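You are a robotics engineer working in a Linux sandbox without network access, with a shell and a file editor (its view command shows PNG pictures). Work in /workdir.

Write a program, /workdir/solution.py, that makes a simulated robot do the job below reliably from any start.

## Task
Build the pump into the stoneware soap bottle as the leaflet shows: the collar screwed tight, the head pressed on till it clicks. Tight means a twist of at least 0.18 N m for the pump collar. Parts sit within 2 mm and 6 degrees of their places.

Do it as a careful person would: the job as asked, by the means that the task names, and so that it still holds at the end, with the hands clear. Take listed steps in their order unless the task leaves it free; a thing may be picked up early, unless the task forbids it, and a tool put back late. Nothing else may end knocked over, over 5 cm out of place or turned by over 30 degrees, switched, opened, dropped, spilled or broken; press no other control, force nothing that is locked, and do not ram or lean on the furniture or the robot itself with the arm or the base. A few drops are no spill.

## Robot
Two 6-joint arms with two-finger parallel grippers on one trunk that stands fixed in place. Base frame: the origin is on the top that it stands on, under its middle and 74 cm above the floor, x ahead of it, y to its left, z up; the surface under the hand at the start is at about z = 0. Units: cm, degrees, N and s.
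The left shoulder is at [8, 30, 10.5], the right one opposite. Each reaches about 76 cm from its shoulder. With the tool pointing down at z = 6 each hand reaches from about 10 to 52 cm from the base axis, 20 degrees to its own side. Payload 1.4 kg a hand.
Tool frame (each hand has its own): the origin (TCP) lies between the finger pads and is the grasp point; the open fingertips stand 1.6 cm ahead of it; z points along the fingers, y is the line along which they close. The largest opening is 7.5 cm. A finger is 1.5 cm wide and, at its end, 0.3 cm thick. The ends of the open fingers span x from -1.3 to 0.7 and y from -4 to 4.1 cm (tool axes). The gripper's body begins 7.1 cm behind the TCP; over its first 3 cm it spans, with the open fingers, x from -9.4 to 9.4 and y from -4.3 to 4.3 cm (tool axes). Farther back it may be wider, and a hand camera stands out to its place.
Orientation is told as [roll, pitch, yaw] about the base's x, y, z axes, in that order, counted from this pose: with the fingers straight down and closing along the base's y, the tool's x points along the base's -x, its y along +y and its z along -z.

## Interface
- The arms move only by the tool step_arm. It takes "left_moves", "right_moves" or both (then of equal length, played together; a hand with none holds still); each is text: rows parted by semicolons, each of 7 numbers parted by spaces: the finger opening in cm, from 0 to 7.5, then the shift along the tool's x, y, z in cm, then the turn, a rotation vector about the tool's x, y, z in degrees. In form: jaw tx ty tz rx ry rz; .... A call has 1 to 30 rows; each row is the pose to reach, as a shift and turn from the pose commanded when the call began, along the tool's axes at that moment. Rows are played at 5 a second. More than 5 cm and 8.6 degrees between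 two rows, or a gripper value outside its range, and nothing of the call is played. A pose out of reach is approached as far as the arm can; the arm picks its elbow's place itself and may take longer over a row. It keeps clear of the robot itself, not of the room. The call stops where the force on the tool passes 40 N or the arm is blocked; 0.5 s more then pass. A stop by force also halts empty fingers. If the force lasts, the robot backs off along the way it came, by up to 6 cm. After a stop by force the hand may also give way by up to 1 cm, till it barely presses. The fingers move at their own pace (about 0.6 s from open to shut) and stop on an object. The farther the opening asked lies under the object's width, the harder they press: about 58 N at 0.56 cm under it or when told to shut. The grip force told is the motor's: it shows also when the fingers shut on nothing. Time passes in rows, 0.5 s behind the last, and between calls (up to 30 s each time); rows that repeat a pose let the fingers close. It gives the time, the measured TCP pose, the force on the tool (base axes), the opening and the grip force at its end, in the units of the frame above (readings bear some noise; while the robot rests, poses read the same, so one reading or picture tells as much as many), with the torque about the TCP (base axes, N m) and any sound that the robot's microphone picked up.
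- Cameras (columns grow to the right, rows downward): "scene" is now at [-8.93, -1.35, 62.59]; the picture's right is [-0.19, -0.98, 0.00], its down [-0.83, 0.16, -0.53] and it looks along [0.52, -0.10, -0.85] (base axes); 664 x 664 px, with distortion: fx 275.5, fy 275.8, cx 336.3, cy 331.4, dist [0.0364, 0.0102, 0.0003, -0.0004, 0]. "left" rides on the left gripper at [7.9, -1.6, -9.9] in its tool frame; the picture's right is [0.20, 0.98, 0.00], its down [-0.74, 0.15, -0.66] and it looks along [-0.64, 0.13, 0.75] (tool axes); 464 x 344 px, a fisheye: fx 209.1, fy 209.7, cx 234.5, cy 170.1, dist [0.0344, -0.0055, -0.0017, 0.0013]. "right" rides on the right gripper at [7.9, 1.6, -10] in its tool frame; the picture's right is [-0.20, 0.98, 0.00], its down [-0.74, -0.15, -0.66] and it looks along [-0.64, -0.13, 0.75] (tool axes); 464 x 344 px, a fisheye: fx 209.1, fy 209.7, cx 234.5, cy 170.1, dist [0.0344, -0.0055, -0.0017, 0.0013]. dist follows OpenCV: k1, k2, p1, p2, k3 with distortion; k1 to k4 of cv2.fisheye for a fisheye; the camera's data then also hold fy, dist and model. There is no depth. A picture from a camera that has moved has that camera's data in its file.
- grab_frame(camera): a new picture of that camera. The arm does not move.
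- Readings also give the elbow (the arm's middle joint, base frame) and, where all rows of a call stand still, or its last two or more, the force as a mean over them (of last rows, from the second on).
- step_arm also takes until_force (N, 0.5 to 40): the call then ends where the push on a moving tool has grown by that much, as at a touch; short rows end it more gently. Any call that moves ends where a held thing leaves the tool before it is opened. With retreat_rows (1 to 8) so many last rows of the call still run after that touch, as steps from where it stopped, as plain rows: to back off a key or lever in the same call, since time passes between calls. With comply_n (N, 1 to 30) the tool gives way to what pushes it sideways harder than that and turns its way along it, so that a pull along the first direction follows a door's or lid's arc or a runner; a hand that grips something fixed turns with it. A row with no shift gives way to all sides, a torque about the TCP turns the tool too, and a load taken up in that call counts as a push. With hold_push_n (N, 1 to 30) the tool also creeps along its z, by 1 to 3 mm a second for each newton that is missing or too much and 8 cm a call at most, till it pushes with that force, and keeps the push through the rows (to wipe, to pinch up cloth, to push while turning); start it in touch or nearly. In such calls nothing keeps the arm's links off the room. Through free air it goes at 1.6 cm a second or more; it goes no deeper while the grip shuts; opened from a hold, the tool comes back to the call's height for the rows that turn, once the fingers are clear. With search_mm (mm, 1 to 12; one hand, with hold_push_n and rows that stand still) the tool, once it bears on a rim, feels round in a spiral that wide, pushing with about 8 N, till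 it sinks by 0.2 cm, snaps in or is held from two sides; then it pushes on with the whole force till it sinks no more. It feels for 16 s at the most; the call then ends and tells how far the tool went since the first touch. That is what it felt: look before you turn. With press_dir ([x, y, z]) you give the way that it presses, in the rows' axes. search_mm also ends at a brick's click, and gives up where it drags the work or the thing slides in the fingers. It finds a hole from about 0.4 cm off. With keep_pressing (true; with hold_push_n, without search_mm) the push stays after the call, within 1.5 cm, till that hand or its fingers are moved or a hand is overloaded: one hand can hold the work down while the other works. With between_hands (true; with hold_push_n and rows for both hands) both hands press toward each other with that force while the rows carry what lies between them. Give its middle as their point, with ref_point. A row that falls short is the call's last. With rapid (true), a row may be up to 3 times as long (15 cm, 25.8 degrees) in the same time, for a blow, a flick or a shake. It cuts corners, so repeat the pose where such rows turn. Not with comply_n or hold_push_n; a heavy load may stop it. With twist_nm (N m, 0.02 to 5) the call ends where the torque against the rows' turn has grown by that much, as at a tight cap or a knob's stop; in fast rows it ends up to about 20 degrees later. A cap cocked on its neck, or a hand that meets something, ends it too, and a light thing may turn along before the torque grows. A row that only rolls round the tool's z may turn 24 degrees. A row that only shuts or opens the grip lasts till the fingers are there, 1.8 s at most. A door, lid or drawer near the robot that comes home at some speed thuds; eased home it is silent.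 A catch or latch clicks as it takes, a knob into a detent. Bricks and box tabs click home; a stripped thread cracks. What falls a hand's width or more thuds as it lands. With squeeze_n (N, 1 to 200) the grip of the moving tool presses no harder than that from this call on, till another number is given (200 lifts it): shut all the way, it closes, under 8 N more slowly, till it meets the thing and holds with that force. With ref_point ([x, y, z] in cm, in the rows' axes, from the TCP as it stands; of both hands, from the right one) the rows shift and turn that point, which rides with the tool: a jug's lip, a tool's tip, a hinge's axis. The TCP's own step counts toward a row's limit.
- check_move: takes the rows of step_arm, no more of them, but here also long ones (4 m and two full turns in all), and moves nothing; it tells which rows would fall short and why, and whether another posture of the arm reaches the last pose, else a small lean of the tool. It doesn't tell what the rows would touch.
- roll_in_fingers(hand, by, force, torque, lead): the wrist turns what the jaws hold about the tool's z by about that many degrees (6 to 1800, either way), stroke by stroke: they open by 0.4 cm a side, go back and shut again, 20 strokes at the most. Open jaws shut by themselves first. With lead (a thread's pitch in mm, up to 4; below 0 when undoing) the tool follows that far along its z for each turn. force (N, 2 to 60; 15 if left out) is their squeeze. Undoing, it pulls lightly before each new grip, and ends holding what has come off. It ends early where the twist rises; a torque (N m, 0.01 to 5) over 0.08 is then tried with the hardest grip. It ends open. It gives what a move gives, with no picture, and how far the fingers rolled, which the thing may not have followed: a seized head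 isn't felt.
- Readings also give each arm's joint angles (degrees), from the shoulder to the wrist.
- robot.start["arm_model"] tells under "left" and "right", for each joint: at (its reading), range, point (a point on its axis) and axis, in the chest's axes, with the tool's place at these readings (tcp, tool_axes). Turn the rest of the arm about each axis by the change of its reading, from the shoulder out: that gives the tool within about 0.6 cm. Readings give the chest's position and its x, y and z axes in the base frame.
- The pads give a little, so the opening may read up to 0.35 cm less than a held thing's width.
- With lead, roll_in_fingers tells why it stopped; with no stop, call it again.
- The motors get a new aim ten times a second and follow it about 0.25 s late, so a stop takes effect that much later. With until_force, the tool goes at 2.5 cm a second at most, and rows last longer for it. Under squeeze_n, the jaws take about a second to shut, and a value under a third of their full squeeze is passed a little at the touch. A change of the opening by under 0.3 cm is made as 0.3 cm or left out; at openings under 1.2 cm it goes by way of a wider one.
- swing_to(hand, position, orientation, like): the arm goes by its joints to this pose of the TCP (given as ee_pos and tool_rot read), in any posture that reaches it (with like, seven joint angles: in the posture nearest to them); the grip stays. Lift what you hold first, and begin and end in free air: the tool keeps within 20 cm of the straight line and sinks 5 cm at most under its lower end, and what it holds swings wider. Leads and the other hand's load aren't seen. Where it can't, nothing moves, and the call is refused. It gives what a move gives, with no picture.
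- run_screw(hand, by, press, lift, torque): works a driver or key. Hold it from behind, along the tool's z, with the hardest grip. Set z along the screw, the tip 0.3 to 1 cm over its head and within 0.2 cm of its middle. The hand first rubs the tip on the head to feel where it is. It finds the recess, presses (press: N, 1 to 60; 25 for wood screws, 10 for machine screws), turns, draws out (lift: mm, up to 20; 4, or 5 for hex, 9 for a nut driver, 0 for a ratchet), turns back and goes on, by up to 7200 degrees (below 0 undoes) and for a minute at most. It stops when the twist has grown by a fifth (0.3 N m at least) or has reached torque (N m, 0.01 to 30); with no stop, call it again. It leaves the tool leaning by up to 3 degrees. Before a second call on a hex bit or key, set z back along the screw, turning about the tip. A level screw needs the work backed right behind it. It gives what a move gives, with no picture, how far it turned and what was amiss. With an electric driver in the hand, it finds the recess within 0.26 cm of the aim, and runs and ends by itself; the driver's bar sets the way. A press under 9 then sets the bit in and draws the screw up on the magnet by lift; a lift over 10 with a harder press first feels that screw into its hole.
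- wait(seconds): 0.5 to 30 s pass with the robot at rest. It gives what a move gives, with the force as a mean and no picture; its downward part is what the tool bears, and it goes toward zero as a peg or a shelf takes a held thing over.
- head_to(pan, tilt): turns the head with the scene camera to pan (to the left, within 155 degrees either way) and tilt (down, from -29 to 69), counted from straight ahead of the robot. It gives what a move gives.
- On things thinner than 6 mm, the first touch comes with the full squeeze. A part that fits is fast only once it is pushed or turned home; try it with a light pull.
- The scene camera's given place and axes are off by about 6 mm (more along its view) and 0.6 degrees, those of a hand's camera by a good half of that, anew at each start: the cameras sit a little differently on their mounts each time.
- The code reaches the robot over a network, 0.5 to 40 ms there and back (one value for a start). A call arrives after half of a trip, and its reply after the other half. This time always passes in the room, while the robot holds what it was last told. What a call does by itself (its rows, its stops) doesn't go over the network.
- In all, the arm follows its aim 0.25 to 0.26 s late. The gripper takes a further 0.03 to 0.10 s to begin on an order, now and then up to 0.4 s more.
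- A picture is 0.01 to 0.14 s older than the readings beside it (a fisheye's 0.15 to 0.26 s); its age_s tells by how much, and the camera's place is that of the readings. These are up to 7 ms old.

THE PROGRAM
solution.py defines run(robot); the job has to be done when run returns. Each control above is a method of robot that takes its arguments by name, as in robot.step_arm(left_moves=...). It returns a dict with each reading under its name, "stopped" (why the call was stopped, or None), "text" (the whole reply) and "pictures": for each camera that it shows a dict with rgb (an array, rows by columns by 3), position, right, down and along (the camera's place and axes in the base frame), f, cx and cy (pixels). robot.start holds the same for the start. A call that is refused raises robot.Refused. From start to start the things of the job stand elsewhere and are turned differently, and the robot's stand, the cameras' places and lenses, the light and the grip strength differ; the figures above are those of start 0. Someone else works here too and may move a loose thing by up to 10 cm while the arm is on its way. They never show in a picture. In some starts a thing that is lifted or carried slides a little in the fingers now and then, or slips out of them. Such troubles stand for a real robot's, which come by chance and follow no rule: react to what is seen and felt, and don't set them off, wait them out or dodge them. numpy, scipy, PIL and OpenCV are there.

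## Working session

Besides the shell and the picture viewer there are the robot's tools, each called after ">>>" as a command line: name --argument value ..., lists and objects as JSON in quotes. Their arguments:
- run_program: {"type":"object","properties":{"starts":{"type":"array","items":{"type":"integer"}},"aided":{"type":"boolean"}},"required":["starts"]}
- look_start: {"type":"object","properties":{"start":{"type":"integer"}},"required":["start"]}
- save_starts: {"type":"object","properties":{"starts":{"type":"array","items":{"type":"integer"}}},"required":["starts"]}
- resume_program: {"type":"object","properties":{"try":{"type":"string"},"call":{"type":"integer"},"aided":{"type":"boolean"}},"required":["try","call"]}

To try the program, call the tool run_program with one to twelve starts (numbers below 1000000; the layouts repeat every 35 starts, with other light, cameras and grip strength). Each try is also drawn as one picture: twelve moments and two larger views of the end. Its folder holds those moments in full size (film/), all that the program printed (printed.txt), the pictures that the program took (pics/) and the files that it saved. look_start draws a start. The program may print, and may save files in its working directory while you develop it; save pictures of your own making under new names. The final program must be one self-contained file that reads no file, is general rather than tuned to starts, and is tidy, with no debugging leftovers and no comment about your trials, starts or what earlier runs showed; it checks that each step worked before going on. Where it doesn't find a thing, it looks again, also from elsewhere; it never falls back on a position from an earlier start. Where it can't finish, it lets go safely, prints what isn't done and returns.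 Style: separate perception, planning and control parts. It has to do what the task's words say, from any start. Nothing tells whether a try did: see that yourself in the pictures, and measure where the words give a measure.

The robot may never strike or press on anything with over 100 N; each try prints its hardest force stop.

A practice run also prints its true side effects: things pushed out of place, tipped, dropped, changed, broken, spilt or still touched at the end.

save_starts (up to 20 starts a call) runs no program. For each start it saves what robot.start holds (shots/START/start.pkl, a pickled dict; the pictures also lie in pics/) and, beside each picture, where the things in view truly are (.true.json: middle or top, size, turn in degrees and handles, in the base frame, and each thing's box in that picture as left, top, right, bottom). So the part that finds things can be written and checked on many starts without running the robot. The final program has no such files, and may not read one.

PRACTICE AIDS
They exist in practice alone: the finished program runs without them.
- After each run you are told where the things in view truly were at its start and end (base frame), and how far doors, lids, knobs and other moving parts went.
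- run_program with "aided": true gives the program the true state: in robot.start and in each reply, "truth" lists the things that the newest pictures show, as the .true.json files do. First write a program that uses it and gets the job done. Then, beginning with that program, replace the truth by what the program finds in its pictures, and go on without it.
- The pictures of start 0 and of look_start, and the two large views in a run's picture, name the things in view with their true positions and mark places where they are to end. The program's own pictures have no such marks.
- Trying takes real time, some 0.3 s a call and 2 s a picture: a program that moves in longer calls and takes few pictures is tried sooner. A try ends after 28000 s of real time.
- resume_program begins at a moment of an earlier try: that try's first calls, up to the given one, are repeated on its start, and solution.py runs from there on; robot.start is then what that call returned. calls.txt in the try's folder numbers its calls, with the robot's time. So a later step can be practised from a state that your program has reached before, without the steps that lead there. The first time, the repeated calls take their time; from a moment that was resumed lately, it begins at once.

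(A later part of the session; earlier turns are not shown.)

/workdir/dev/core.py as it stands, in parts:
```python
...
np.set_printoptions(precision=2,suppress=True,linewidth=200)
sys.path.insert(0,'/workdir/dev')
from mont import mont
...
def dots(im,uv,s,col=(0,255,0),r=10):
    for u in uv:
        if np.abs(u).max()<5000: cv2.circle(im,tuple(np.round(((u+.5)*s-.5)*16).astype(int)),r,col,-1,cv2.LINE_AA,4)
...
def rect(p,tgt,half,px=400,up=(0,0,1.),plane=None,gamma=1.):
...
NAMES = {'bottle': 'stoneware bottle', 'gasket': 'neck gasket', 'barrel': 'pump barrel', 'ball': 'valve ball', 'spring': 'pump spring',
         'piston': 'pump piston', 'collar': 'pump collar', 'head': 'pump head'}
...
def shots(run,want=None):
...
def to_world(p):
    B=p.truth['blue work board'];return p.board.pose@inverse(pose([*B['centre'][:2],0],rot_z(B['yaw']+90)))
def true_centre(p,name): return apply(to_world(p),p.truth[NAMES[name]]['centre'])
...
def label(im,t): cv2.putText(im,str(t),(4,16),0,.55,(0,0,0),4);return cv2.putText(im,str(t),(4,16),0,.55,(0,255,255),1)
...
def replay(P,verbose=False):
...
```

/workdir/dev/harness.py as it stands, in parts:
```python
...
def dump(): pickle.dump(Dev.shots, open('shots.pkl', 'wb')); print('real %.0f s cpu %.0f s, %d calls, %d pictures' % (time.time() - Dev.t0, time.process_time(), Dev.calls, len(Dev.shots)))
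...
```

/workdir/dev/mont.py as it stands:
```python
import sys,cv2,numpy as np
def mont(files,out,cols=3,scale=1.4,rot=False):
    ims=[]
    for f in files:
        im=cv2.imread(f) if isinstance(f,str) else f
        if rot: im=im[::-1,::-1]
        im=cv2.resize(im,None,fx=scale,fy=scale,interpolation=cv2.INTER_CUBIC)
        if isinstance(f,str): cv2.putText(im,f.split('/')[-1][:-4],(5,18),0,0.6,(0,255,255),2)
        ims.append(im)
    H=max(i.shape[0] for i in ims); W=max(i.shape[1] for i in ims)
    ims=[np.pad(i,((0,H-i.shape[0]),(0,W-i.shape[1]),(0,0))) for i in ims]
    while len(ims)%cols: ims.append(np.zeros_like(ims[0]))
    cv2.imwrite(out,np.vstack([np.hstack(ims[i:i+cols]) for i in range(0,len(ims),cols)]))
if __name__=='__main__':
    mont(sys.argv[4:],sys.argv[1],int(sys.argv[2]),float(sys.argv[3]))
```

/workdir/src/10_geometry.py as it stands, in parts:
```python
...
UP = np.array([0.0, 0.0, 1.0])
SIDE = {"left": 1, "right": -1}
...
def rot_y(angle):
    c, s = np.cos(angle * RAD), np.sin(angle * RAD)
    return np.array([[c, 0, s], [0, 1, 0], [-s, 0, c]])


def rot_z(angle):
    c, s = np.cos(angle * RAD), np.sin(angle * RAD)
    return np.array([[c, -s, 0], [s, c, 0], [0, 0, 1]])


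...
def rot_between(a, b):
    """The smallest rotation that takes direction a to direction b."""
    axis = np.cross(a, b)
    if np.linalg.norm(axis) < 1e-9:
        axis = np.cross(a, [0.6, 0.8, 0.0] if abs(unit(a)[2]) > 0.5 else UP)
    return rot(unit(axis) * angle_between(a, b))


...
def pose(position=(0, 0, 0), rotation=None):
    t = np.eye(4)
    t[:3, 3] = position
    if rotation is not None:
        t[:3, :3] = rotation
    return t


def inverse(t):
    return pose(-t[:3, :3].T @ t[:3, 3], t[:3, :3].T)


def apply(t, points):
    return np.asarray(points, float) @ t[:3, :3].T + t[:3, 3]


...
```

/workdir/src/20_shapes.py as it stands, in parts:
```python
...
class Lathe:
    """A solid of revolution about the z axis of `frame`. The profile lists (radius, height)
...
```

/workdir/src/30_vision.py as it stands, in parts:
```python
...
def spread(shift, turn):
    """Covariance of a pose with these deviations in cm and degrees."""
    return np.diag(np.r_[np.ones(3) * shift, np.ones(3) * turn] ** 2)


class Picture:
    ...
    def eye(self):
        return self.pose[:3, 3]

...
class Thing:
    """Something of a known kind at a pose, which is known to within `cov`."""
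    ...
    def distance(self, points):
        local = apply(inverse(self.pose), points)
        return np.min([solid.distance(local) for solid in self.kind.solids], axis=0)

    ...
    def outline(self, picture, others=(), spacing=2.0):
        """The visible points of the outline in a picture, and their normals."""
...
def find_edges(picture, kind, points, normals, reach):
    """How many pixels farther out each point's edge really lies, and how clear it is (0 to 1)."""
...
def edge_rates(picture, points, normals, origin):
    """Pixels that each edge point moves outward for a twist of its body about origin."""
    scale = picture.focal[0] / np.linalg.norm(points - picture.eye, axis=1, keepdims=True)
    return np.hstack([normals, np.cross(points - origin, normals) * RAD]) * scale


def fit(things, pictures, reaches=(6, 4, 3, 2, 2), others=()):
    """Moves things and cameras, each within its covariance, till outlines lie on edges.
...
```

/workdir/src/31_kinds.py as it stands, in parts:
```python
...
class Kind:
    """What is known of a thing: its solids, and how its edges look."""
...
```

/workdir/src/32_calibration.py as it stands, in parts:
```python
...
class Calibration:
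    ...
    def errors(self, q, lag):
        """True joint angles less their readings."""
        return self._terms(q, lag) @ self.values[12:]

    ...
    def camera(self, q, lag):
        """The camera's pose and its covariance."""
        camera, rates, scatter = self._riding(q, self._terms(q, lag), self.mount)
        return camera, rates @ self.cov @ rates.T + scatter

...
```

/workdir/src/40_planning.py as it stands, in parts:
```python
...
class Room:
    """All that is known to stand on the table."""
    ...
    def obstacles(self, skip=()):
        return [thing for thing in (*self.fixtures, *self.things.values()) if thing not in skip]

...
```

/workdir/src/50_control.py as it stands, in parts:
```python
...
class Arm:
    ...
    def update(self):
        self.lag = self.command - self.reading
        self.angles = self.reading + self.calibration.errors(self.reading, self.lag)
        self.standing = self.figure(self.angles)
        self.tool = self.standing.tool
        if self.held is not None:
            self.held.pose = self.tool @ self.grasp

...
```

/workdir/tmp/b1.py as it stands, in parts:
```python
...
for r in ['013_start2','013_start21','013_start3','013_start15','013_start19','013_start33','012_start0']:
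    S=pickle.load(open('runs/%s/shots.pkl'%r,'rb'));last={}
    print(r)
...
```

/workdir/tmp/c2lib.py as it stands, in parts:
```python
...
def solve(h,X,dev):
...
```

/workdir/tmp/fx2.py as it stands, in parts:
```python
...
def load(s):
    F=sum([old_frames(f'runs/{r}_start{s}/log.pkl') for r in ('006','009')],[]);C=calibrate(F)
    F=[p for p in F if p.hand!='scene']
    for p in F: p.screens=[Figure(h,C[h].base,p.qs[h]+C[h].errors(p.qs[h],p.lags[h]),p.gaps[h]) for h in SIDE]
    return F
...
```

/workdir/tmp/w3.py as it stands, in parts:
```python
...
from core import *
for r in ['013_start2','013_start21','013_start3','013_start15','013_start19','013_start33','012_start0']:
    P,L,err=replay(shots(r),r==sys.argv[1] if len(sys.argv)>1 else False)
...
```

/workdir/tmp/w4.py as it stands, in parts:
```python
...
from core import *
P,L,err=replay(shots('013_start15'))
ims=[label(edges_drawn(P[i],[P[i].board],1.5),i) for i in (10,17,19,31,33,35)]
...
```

View /workdir/tmp/o.png

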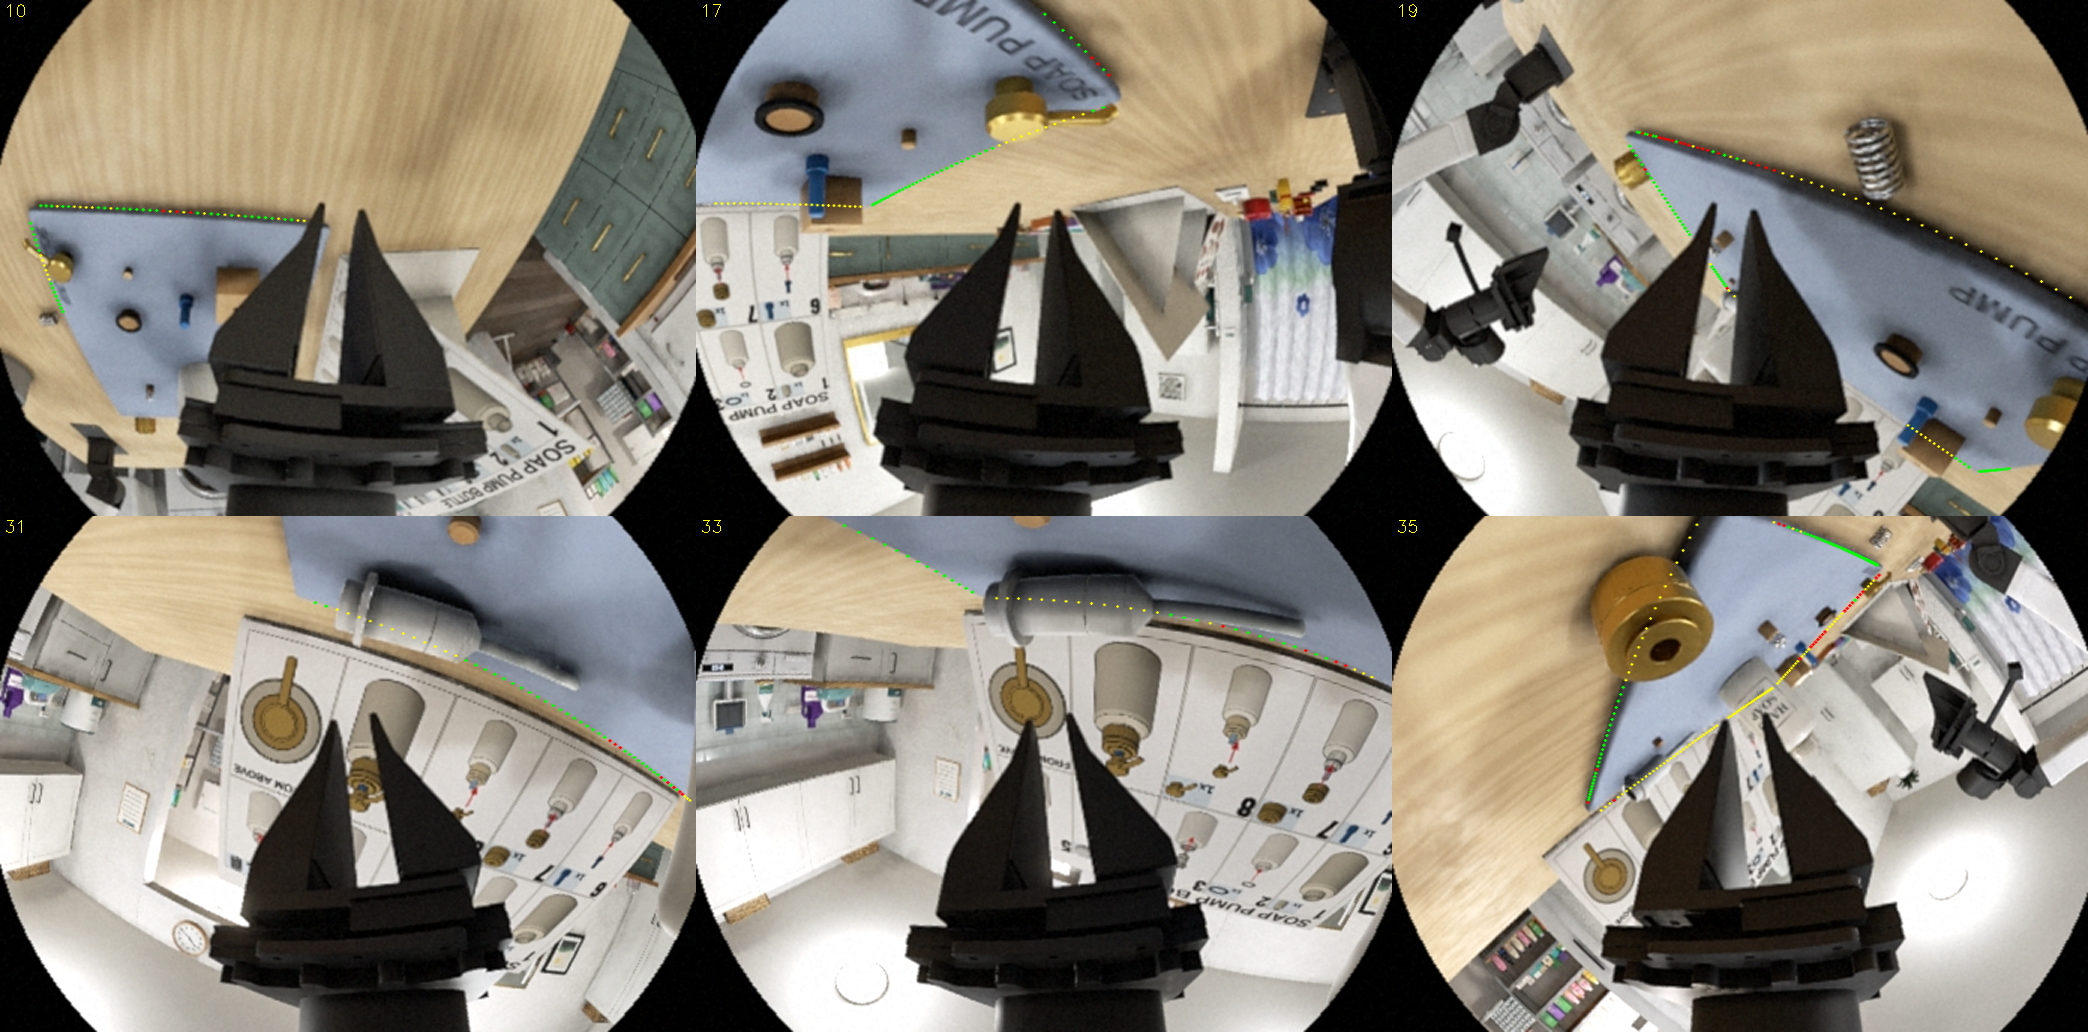

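```bash
cd /workdir; cat > tmp/w5.py <<'E'
import sys; sys.path.insert(0,'/workdir/dev')
from core import *
R=['013_start2','013_start21','013_start3','013_start15','013_start19','013_start33','012_start0']
ALL={}
for r in R:
    P,L,err=replay(shots(r))
    # second pass with the final calibration
    for p in P:
        if p.camera=='scene': continue
        a=p.s['arms'][p.camera];C=L.arms[p.camera].calibration
        p.pose,p.cov=C.camera(a['reading'],a['lag']);fit([p.board],[p],(3,2),Room(p.board).obstacles());p.board.cov=spread(0,0)
        p.tool=p.pose@inverse(C.mount)
    S=pickle.load(open('runs/%s/shots.pkl'%r,'rb'))
    for p,s in zip(P,S):
        s['pose'],s['cov']=p.pose,p.cov
        for h in SIDE:
            C=L.arms[h].calibration;a=s['arms'][h];a.update(base=C.base,mount=C.mount,angles=a['reading']+C.errors(a['reading'],a['lag']))
    pickle.dump(S,open('runs/%s/shots.pkl'%r,'wb'))
    for n in('barrel','head','collar'): print(r,P[-1].truth[NAMES[n]])
E
python3 tmp/w5.py
cat > tmp/w6.py <<'E'
import sys; sys.path.insert(0,'/workdir/dev')
from core import *
R=['013_start2','013_start21','013_start3','013_start15','013_start19','013_start33','012_start0']
n=sys.argv[1];ims=[]
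for r in R:
    for p in shots(r,lambda i,s:s['tag']==n):
        ims.append(label(rect(p,true_centre(p,n),float(sys.argv[2]),330,gamma=.8)[0],r[4:]+' %d'%p.index))
mont(ims,'tmp/o.png',6,1)
E
python3 tmp/w6.py barrel 6
```

```text
013_start2 {'name': 'pump barrel', 'centre': [43.4, 17.4, 1.5], 'size': [2.9, 2.9, 10.8], 'yaw': 99.0, 'tilt': 90, 'foot_top_z': [0.1, 2.9]}
013_start2 {'name': 'pump head', 'centre': [27.3, -25.9, 1.1], 'size': [2.6, 5.7, 2.2], 'yaw': 75.0, 'tilt': 0, 'foot_top_z': [0.0, 2.2]}
013_start2 {'name': 'pump collar', 'centre': [49.7, 5.7, 1.9], 'size': [3.7, 3.7, 2.9], 'yaw': 85.0, 'tilt': 90, 'foot_top_z': [-0.1, 3.9]}
013_start21 {'name': 'pump barrel', 'centre': [44.6, -7.4, 2.2], 'size': [2.9, 2.9, 10.8], 'yaw': -51.0, 'tilt': 84, 'foot_top_z': [-0.4, 4.7]}
013_start21 {'name': 'pump head', 'centre': [16.4, -16.2, 1.4], 'size': [2.6, 5.7, 2.2], 'yaw': -87.0, 'tilt': 32, 'foot_top_z': [-1.1, 3.9]}
013_start21 {'name': 'pump collar', 'centre': [45.4, -15.8, 2.7], 'size': [3.7, 3.7, 2.9], 'yaw': 178.0, 'tilt': 0, 'foot_top_z': [1.2, 4.1]}
013_start3 {'name': 'pump barrel', 'centre': [19.5, 8.3, 2.3], 'size': [2.9, 2.9, 10.8], 'yaw': 153.0, 'tilt': 91, 'foot_top_z': [0.8, 3.8]}
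013_start3 {'name': 'pump head', 'centre': [45.5, -9.7, 1.1], 'size': [2.6, 5.7, 2.2], 'yaw': -9.0, 'tilt': 180, 'foot_top_z': [0.0, 2.2]}
013_start3 {'name': 'pump collar', 'centre': [12.1, -2.4, 2.0], 'size': [3.7, 3.7, 2.9], 'yaw': 164.0, 'tilt': 21, 'foot_top_z': [-0.1, 4.2]}
013_start15 {'name': 'pump barrel', 'centre': [42.0, -5.6, 2.2], 'size': [2.9, 2.9, 10.8], 'yaw': -2.0, 'tilt': 84, 'foot_top_z': [0.3, 4.2]}
013_start15 {'name': 'pump head', 'centre': [21.8, 23.5, 2.3], 'size': [2.6, 5.7, 2.2], 'yaw': -135.0, 'tilt': 0, 'foot_top_z': [1.2, 3.4]}
013_start15 {'name': 'pump collar', 'centre': [21.5, -14.6, 2.0], 'size': [3.7, 3.7, 2.9], 'yaw': 53.0, 'tilt': 21, 'foot_top_z': [-0.2, 4.3]}
013_start19 {'name': 'pump barrel', 'centre': [40.3, -2.4, 2.2], 'size': [2.9, 2.9, 10.8], 'yaw': 32.0, 'tilt': 84, 'foot_top_z': [0.3, 4.2]}
013_start19 {'name': 'pump head', 'centre': [20.4, 26.3, 1.3], 'size': [2.6, 5.7, 2.2], 'yaw': 114.0, 'tilt': 6, 'foot_top_z': [-0.1, 2.8]}
013_start19 {'name': 'pump collar', 'centre': [43.7, 12.0, 2.7], 'size': [3.7, 3.7, 2.9], 'yaw': 126.0, 'tilt': 0, 'foot_top_z': [1.2, 4.1]}
013_start33 {'name': 'pump barrel', 'centre': [25.5, 19.2, 2.3], 'size': [2.9, 2.9, 10.8], 'yaw': 154.0, 'tilt': 91, 'foot_top_z': [0.7, 3.8]}
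013_start33 {'name': 'pump head', 'centre': [18.8, -22.9, 0.8], 'size': [2.6, 5.7, 2.2], 'yaw': -14.0, 'tilt': 68, 'foot_top_z': [-1.4, 3.1]}
013_start33 {'name': 'pump collar', 'centre': [37.8, -18.3, 2.7], 'size': [3.7, 3.7, 2.9], 'yaw': -38.0, 'tilt': 0, 'foot_top_z': [1.2, 4.1]}
012_start0 {'name': 'pump barrel', 'centre': [43.9, 17.5, 2.2], 'size': [2.9, 2.9, 10.8], 'yaw': 100.0, 'tilt': 84, 'foot_top_z': [0.3, 4.2]}
012_start0 {'name': 'pump head', 'centre': [42.5, -10.1, 2.3], 'size': [2.6, 5.7, 2.2], 'yaw': 113.0, 'tilt': 0, 'foot_top_z': [1.2, 3.4]}
012_start0 {'name': 'pump collar', 'centre': [36.7, -20.5, 2.1], 'size': [3.7, 3.7, 2.9], 'yaw': -13.0, 'tilt': 22, 'foot_top_z': [-0.1, 4.2]}
```

View /workdir/tmp/o.png

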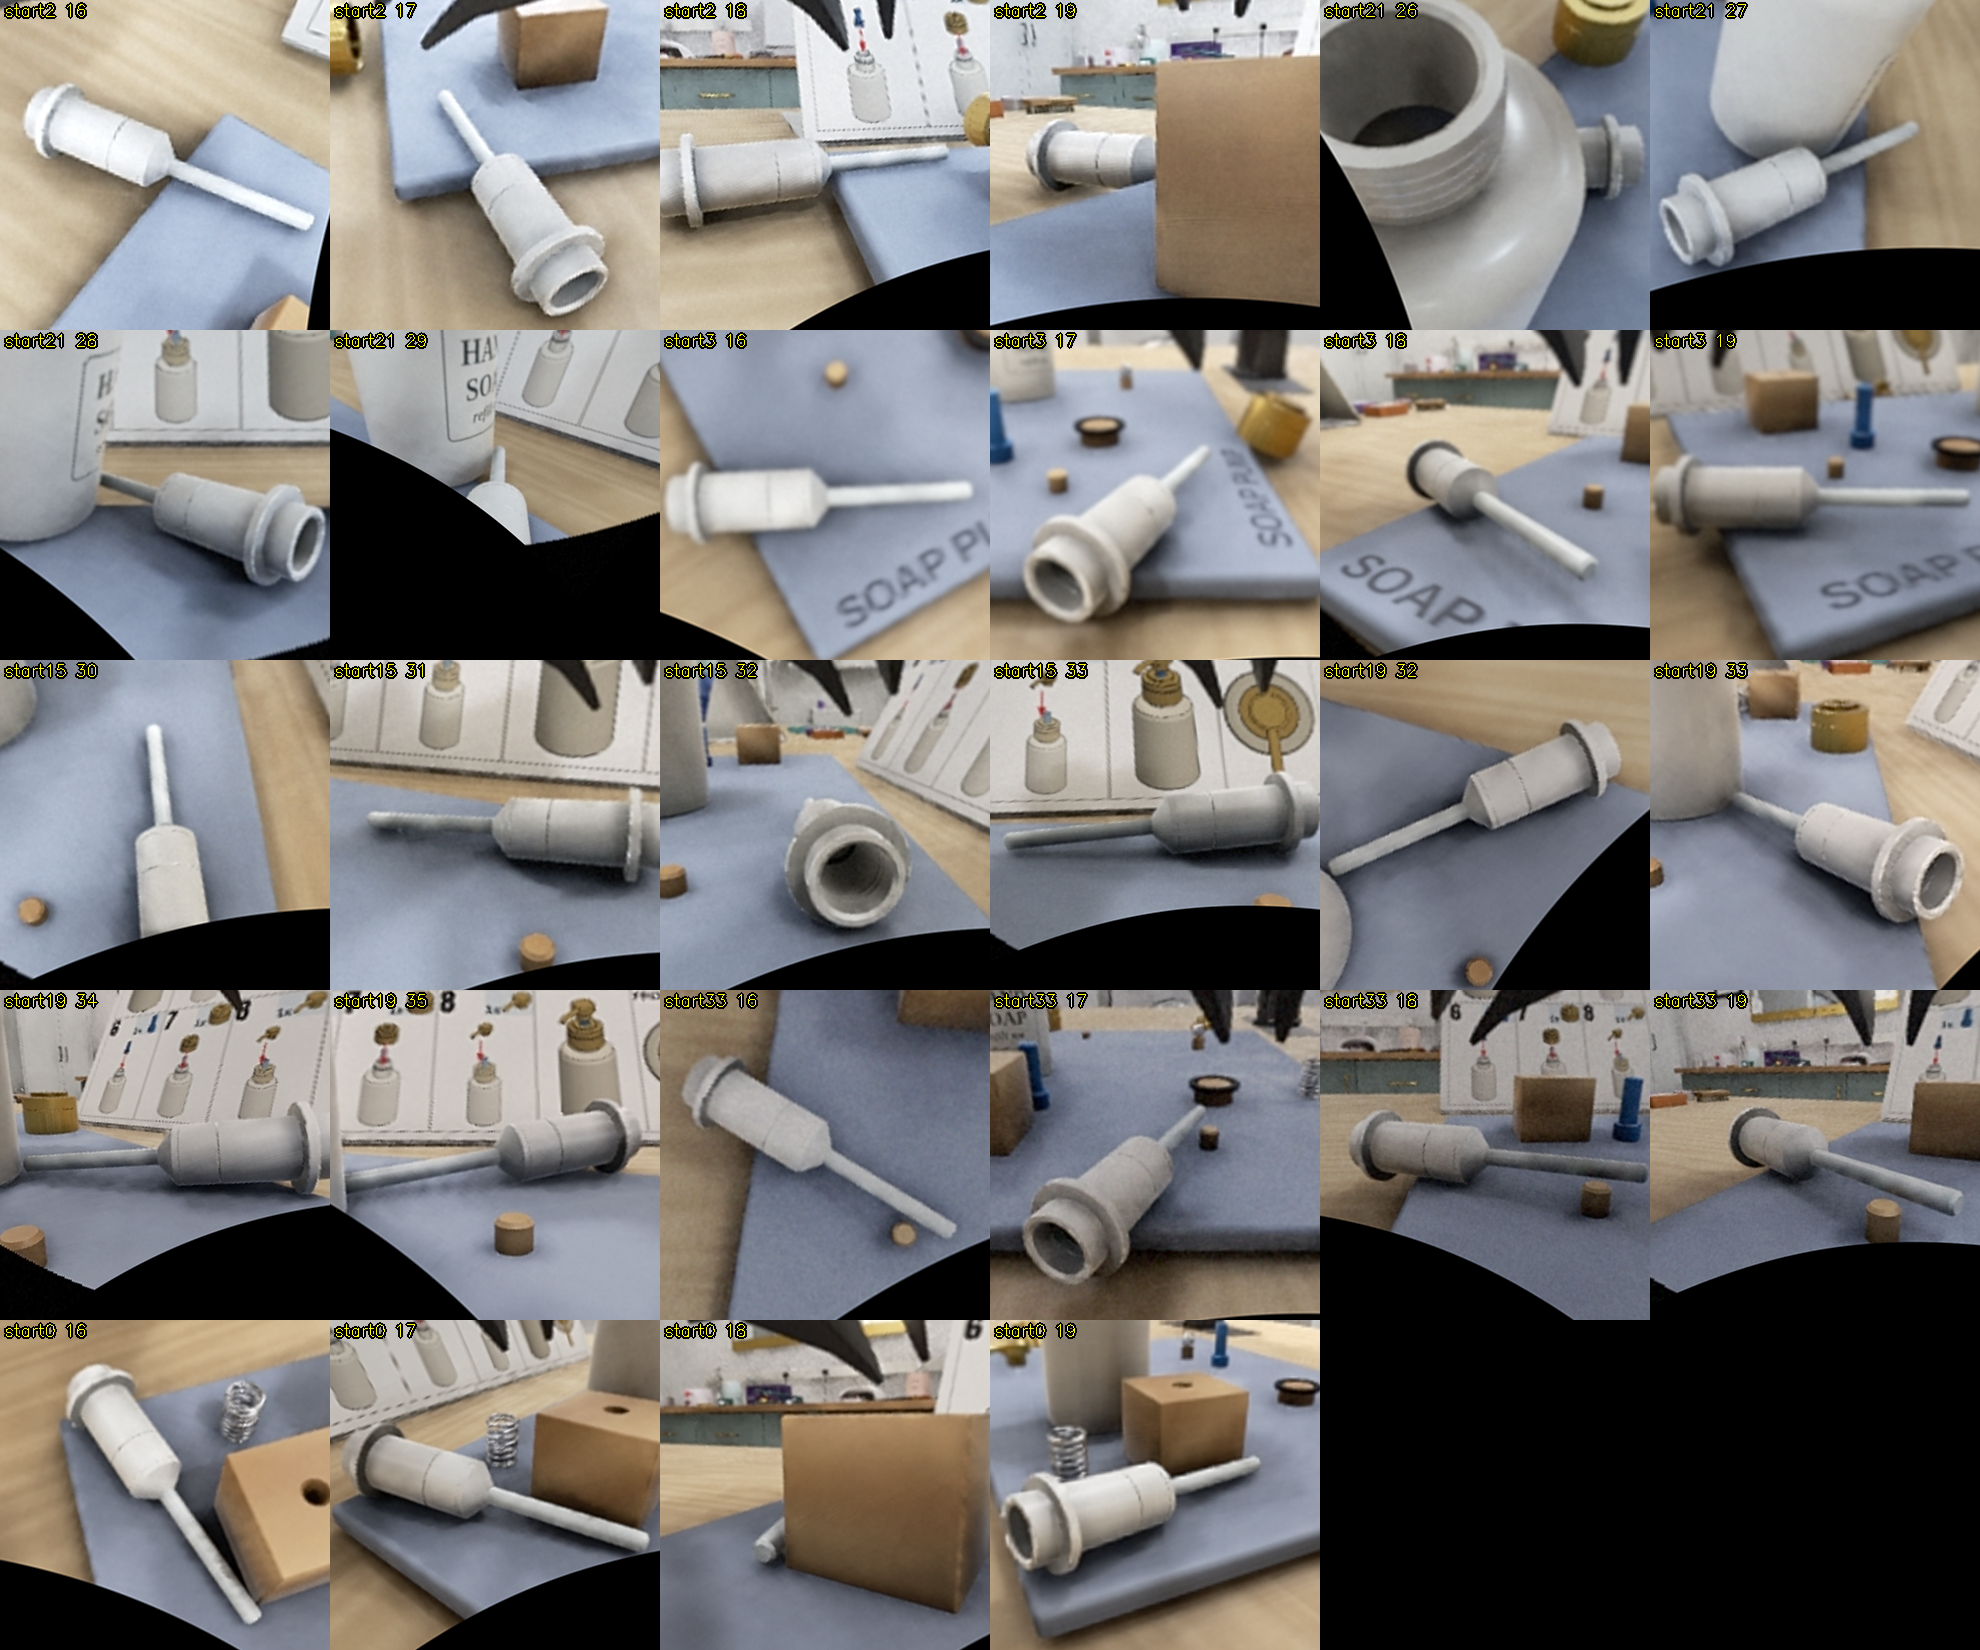

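```bash
cd /workdir; cat > dev/shape.py <<'E'
from core import *
def shape_fit(make,params,cases,rounds=6,reach=2.5,lock=()):
    """cases: list of (pose, cov, pictures, others)"""
    names=list(params);v=np.array([params[n] for n in names],float);v0=v.copy()
    poses=[c[0] for c in cases]
    for it in range(rounds):
        K=make(**dict(zip(names,v)));D=[(make(**dict(zip(names,v+d))),make(**dict(zip(names,v-d)))) for d in np.eye(len(v))*.05]
        H=np.eye(len(v))/.3**2;g=H@(v0-v);out=[]
        for n in lock: H[names.index(n),names.index(n)]=1e8
        for ci,(at,cov,P,others) in enumerate(cases):
            t=Thing(K,poses[ci],cov);Q=[copy.copy(p) for p in P]
            fit([t],Q,(8,5,3,2) if it==0 else (3,2),others);poses[ci]=t.pose;out.append((t,Q))
            size=6+6*len(Q);A=[];b=[];w=[]
            for j,p in enumerate(Q):
                X,N=t.outline(p,others,1.2)
                if not len(X): continue
                off,cl=find_edges(p,K,X,N,reach);sc=p.focal[0]/np.linalg.norm(X-p.eye,axis=1)
                a=np.zeros((len(X),len(v)+size));Y=X+N*.1
                for k,(k1,k2) in enumerate(D): a[:,k]=-(Thing(k1,t.pose).distance(Y)-Thing(k2,t.pose).distance(Y))/.1*sc
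                a[:,len(v):len(v)+6]=edge_rates(p,X,N,t.position);a[:,len(v)+6+6*j:len(v)+12+6*j]=-edge_rates(p,X,N,p.eye)
                A.append(a);b.append(off);w.append(cl**2/(1+(off/(reach*.5))**2)**1.5)
            A,b,w=map(np.concatenate,(A,b,w));M=(A.T*w)@A;r=(A.T*w)@b;n=len(v)
            from scipy.linalg import block_diag
            M[n:,n:]+=block_diag(np.linalg.inv(cov+1e-9*np.eye(6)),*[np.linalg.inv(p.cov) for p in P])
            S=np.linalg.solve(M[n:,n:],M[n:,:n]).T
            H+=M[:n,:n]-S@M[n:,:n];g+=r[:n]-S@r[n:]
        v=v+np.linalg.solve(H,g)
    print({n:(round(x,3),round(s,3)) for n,x,s in zip(names,v.tolist(),np.sqrt(np.diag(np.linalg.inv(H))).tolist())})
    print([round(float(t.support),2) for t,_ in out])
    return out
def drawn(p,t,half,px=400,centre=None,g=.8,others=()):
    im,to=rect(p,apply(t.pose,t.kind.middle if centre is None else centre),half,px,gamma=g)
    X,N=t.outline(p,others)
    if len(X): dots(im,to(X),1,(0,0,255),12)
    return im
E
cat > tmp/m1.py <<'E'
import sys; sys.path.insert(0,'/workdir/dev')
from shape import *
def make(tube,z1,r1,z2,r2,zf,rf,zg,rt,top,bore):
    return Kind('barrel',[Lathe([(0,0),(tube,0),(tube,z1),(r1,z1),(r2,z2),(r2,zf),(rf,zf),(rf,zg),(rt,zg),(rt,top),(bore,top),(bore,7.5),(0,7.5)])],[0,0,5.4],5.6,any_borders)
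par=dict(tube=.3,z1=5.1,r1=.5,z2=5.7,r2=1.05,zf=9.5,rf=1.45,zg=9.8,rt=1.05,top=10.8,bore=.8)
cases=[]
for r in ['013_start2','013_start3','013_start15','013_start19','013_start33','012_start0']:
    P=shots(r,lambda i,s:s['tag']=='barrel');p=P[0];T=p.truth[NAMES['barrel']];c=true_centre(p,'barrel');best=None
    for flip in(0,180):
        ax=to_world(p)[:3,:3]@rot_z(T['yaw']+flip)@rot_y(T['tilt'])@UP
        t=Thing(make(**par),pose(c-5.4*ax,rot_between(UP,ax)),spread(.3,3));fit([t],[copy.copy(p) for p in P],(8,5,3,2),Room(p.board).obstacles())
        if best is None or t.support>best.support:best=t
    print(r,best.support,best.axis,T['yaw'])
    cases.append((best.pose,spread(.3,3),P,Room(p.board).obstacles()))
out=shape_fit(make,par,cases,reach=3)
mont([drawn(p,t,3.4,480,[0,0,8]) for t,Q in out for p in Q[:4]][:16],'tmp/o.png',4,1)
E
python3 tmp/m1.py
```

```text
013_start2 0.7947494033412887 [-0.19  0.98 -0.02] 101.0
013_start3 0.34922089825847846 [ 0.87 -0.48  0.03] 153.0
013_start15 0.4744408945686901 [ 1.   -0.03  0.09] -2.0
013_start19 0.41424418604651164 [-0.84 -0.53  0.08] 32.0
013_start33 0.5493171471927162 [ 0.91 -0.41 -0.02] 154.0
012_start0 0.4825 [ 0.18 -0.98  0.07] 100.0
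{'tube': (0.311, 0.002), 'z1': (5.14, 0.014), 'r1': (0.454, 0.022), 'z2': (5.745, 0.015), 'r2': (1.07, 0.003), 'zf': (9.598, 0.013), 'rf': (1.488, 0.005), 'zg': (9.667, 0.012), 'rt': (1.074, 0.005), 'top': (10.758, 0.013), 'bore': (0.826, 0.009)}
[0.88, 0.34, 0.47, 0.46, 0.54, 0.49]
```

View /workdir/tmp/o.png

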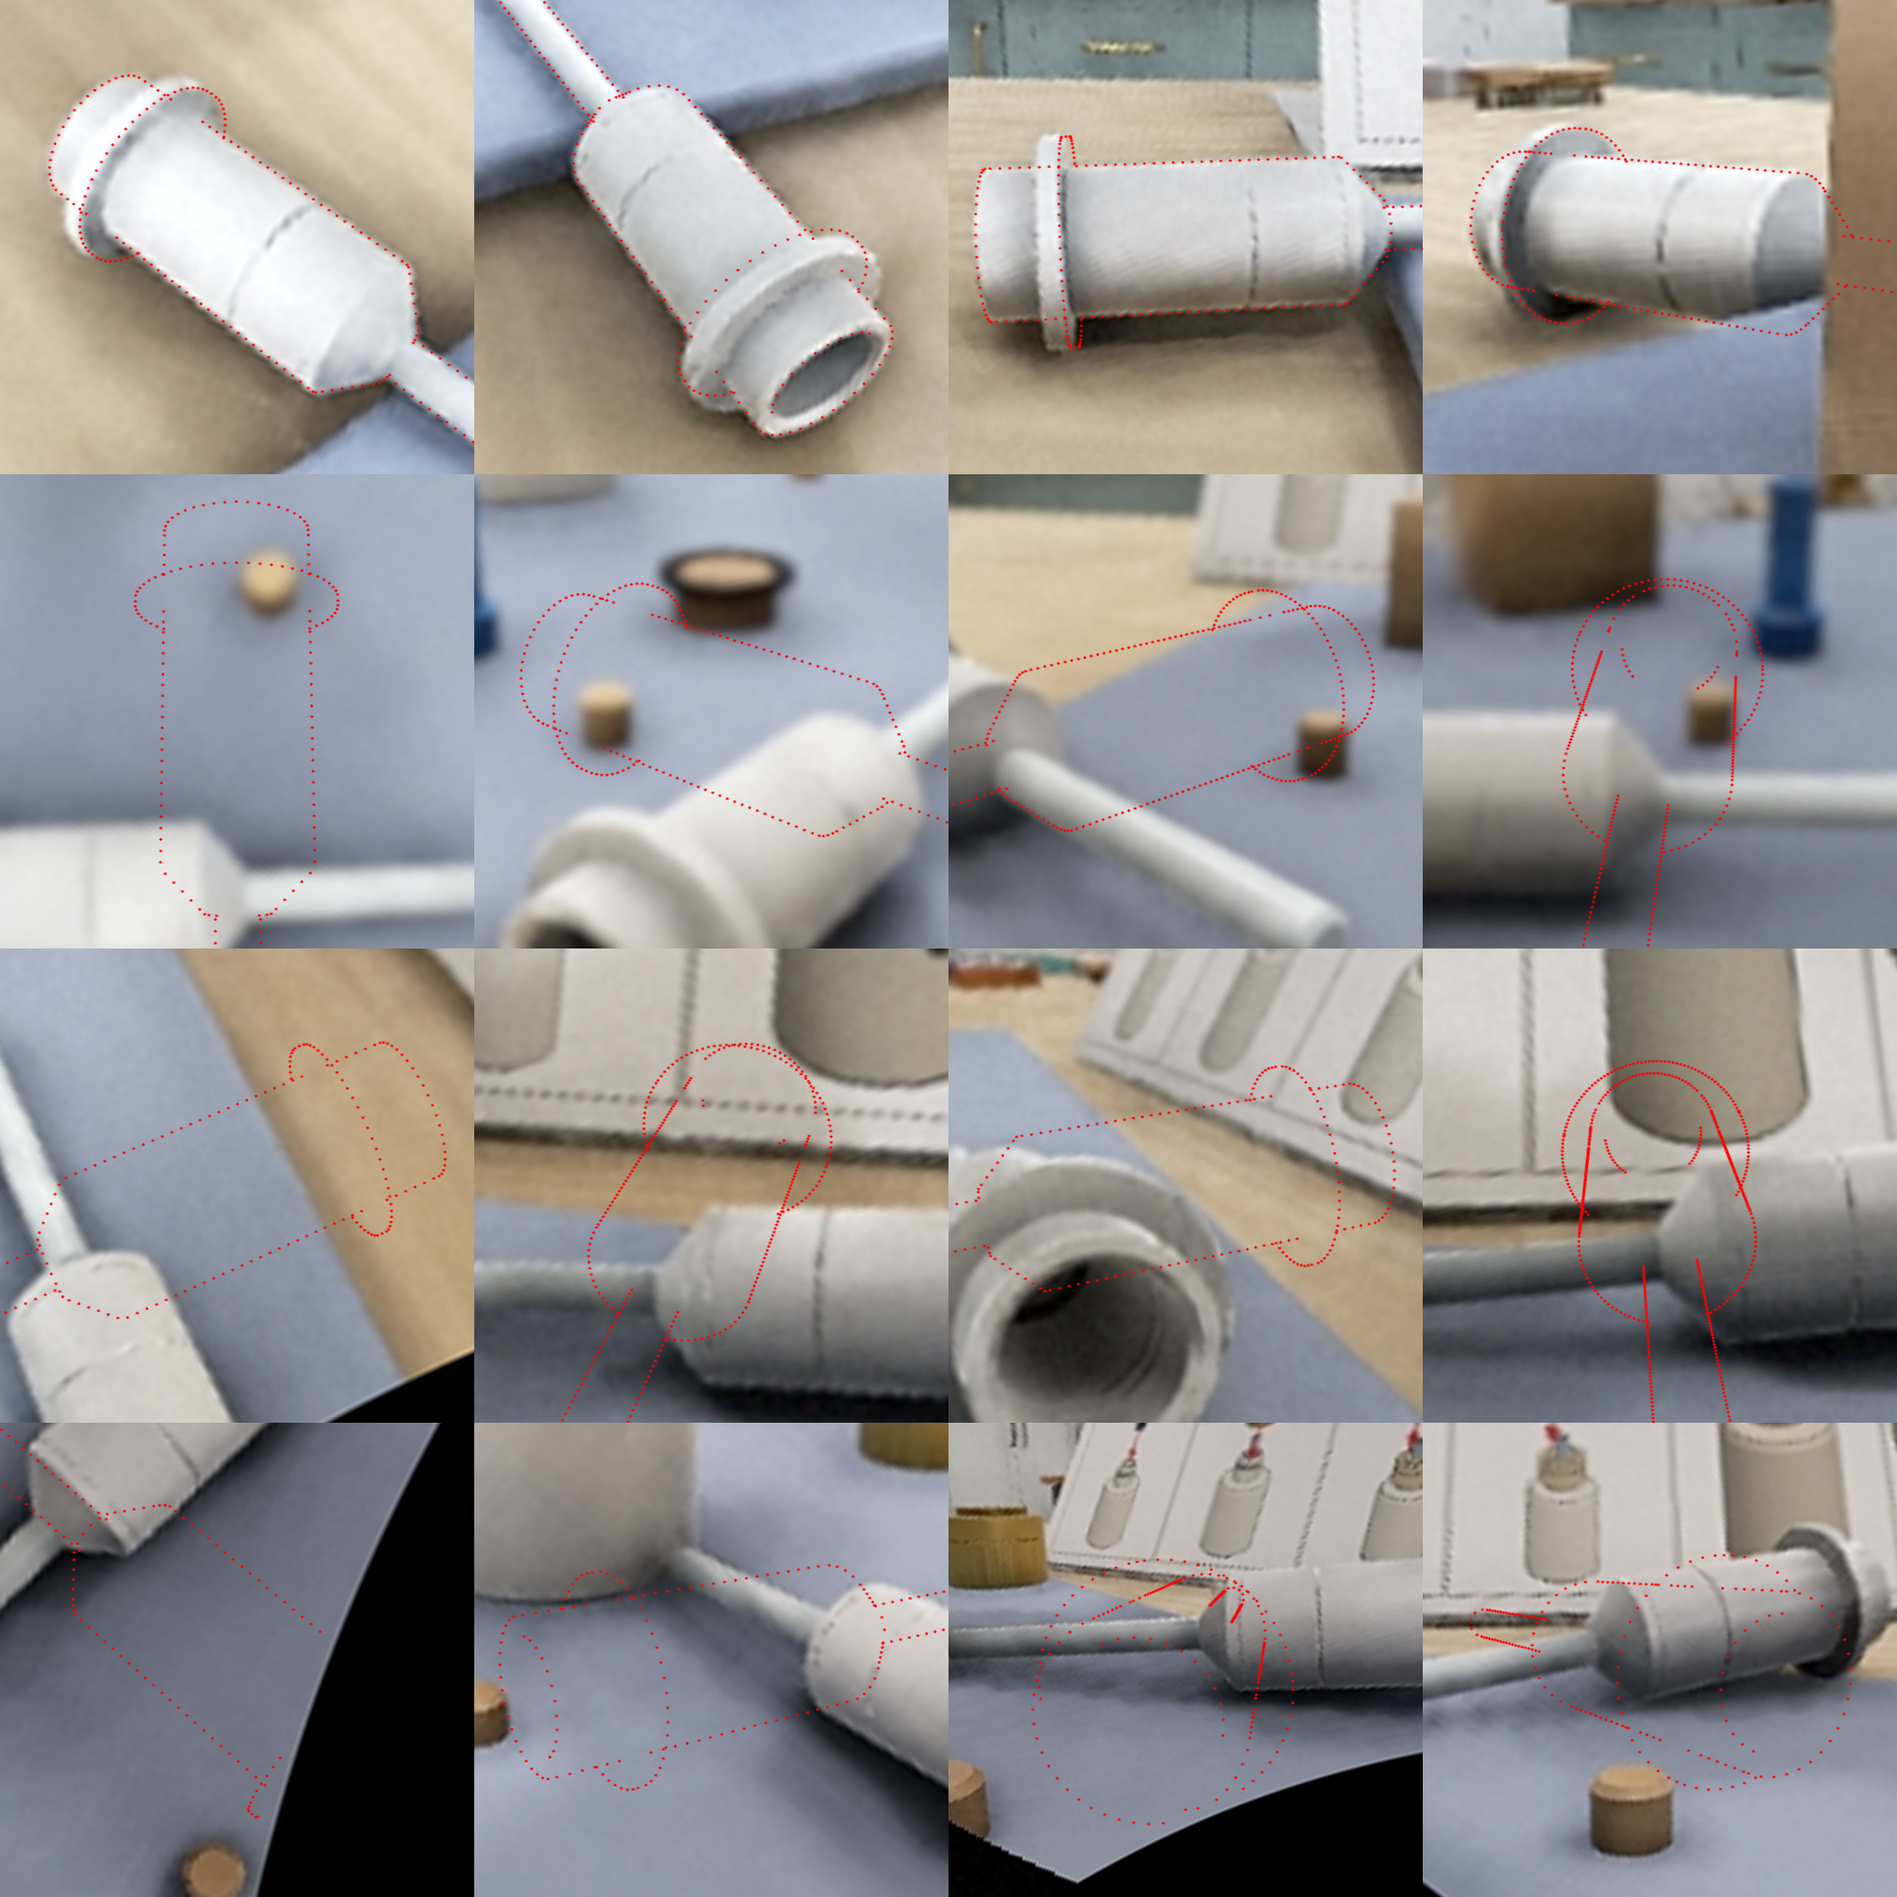

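```bash
cd /workdir; sed -i 's/for flip in(0,180)/for flip in(0,90,180,270)/; s/zf=9.5,rf=1.45,zg=9.8/zf=9.7,rf=1.45,zg=10.0/; s/r1=.5,z2=5.7,r2=1.05/r1=.45,z2=5.75,r2=1.07/' tmp/m1.py; python3 tmp/m1.py
```

```text
013_start2 0.9040284360189573 [-0.19  0.98 -0.02] 101.0
013_start3 0.8669275929549902 [ 0.45  0.89 -0.01] 153.0
013_start15 0.8260340632603407 [-0.02 -1.    0.09] -2.0
013_start19 0.7647058823529411 [ 0.53 -0.84  0.1 ] 32.0
013_start33 0.9086918349429324 [ 0.44  0.9  -0.02] 154.0
012_start0 0.760759493670886 [0.98 0.18 0.1 ] 100.0
{'tube': (0.306, 0.001), 'z1': (5.154, 0.024), 'r1': (0.36, 0.031), 'z2': (5.813, 0.01), 'r2': (1.075, 0.002), 'zf': (9.704, 0.008), 'rf': (1.458, 0.003), 'zg': (10.002, 0.008), 'rt': (1.064, 0.004), 'top': (10.781, 0.009), 'bore': (0.82, 0.008)}
[0.93, 0.88, 0.87, 0.79, 0.94, 0.76]
```

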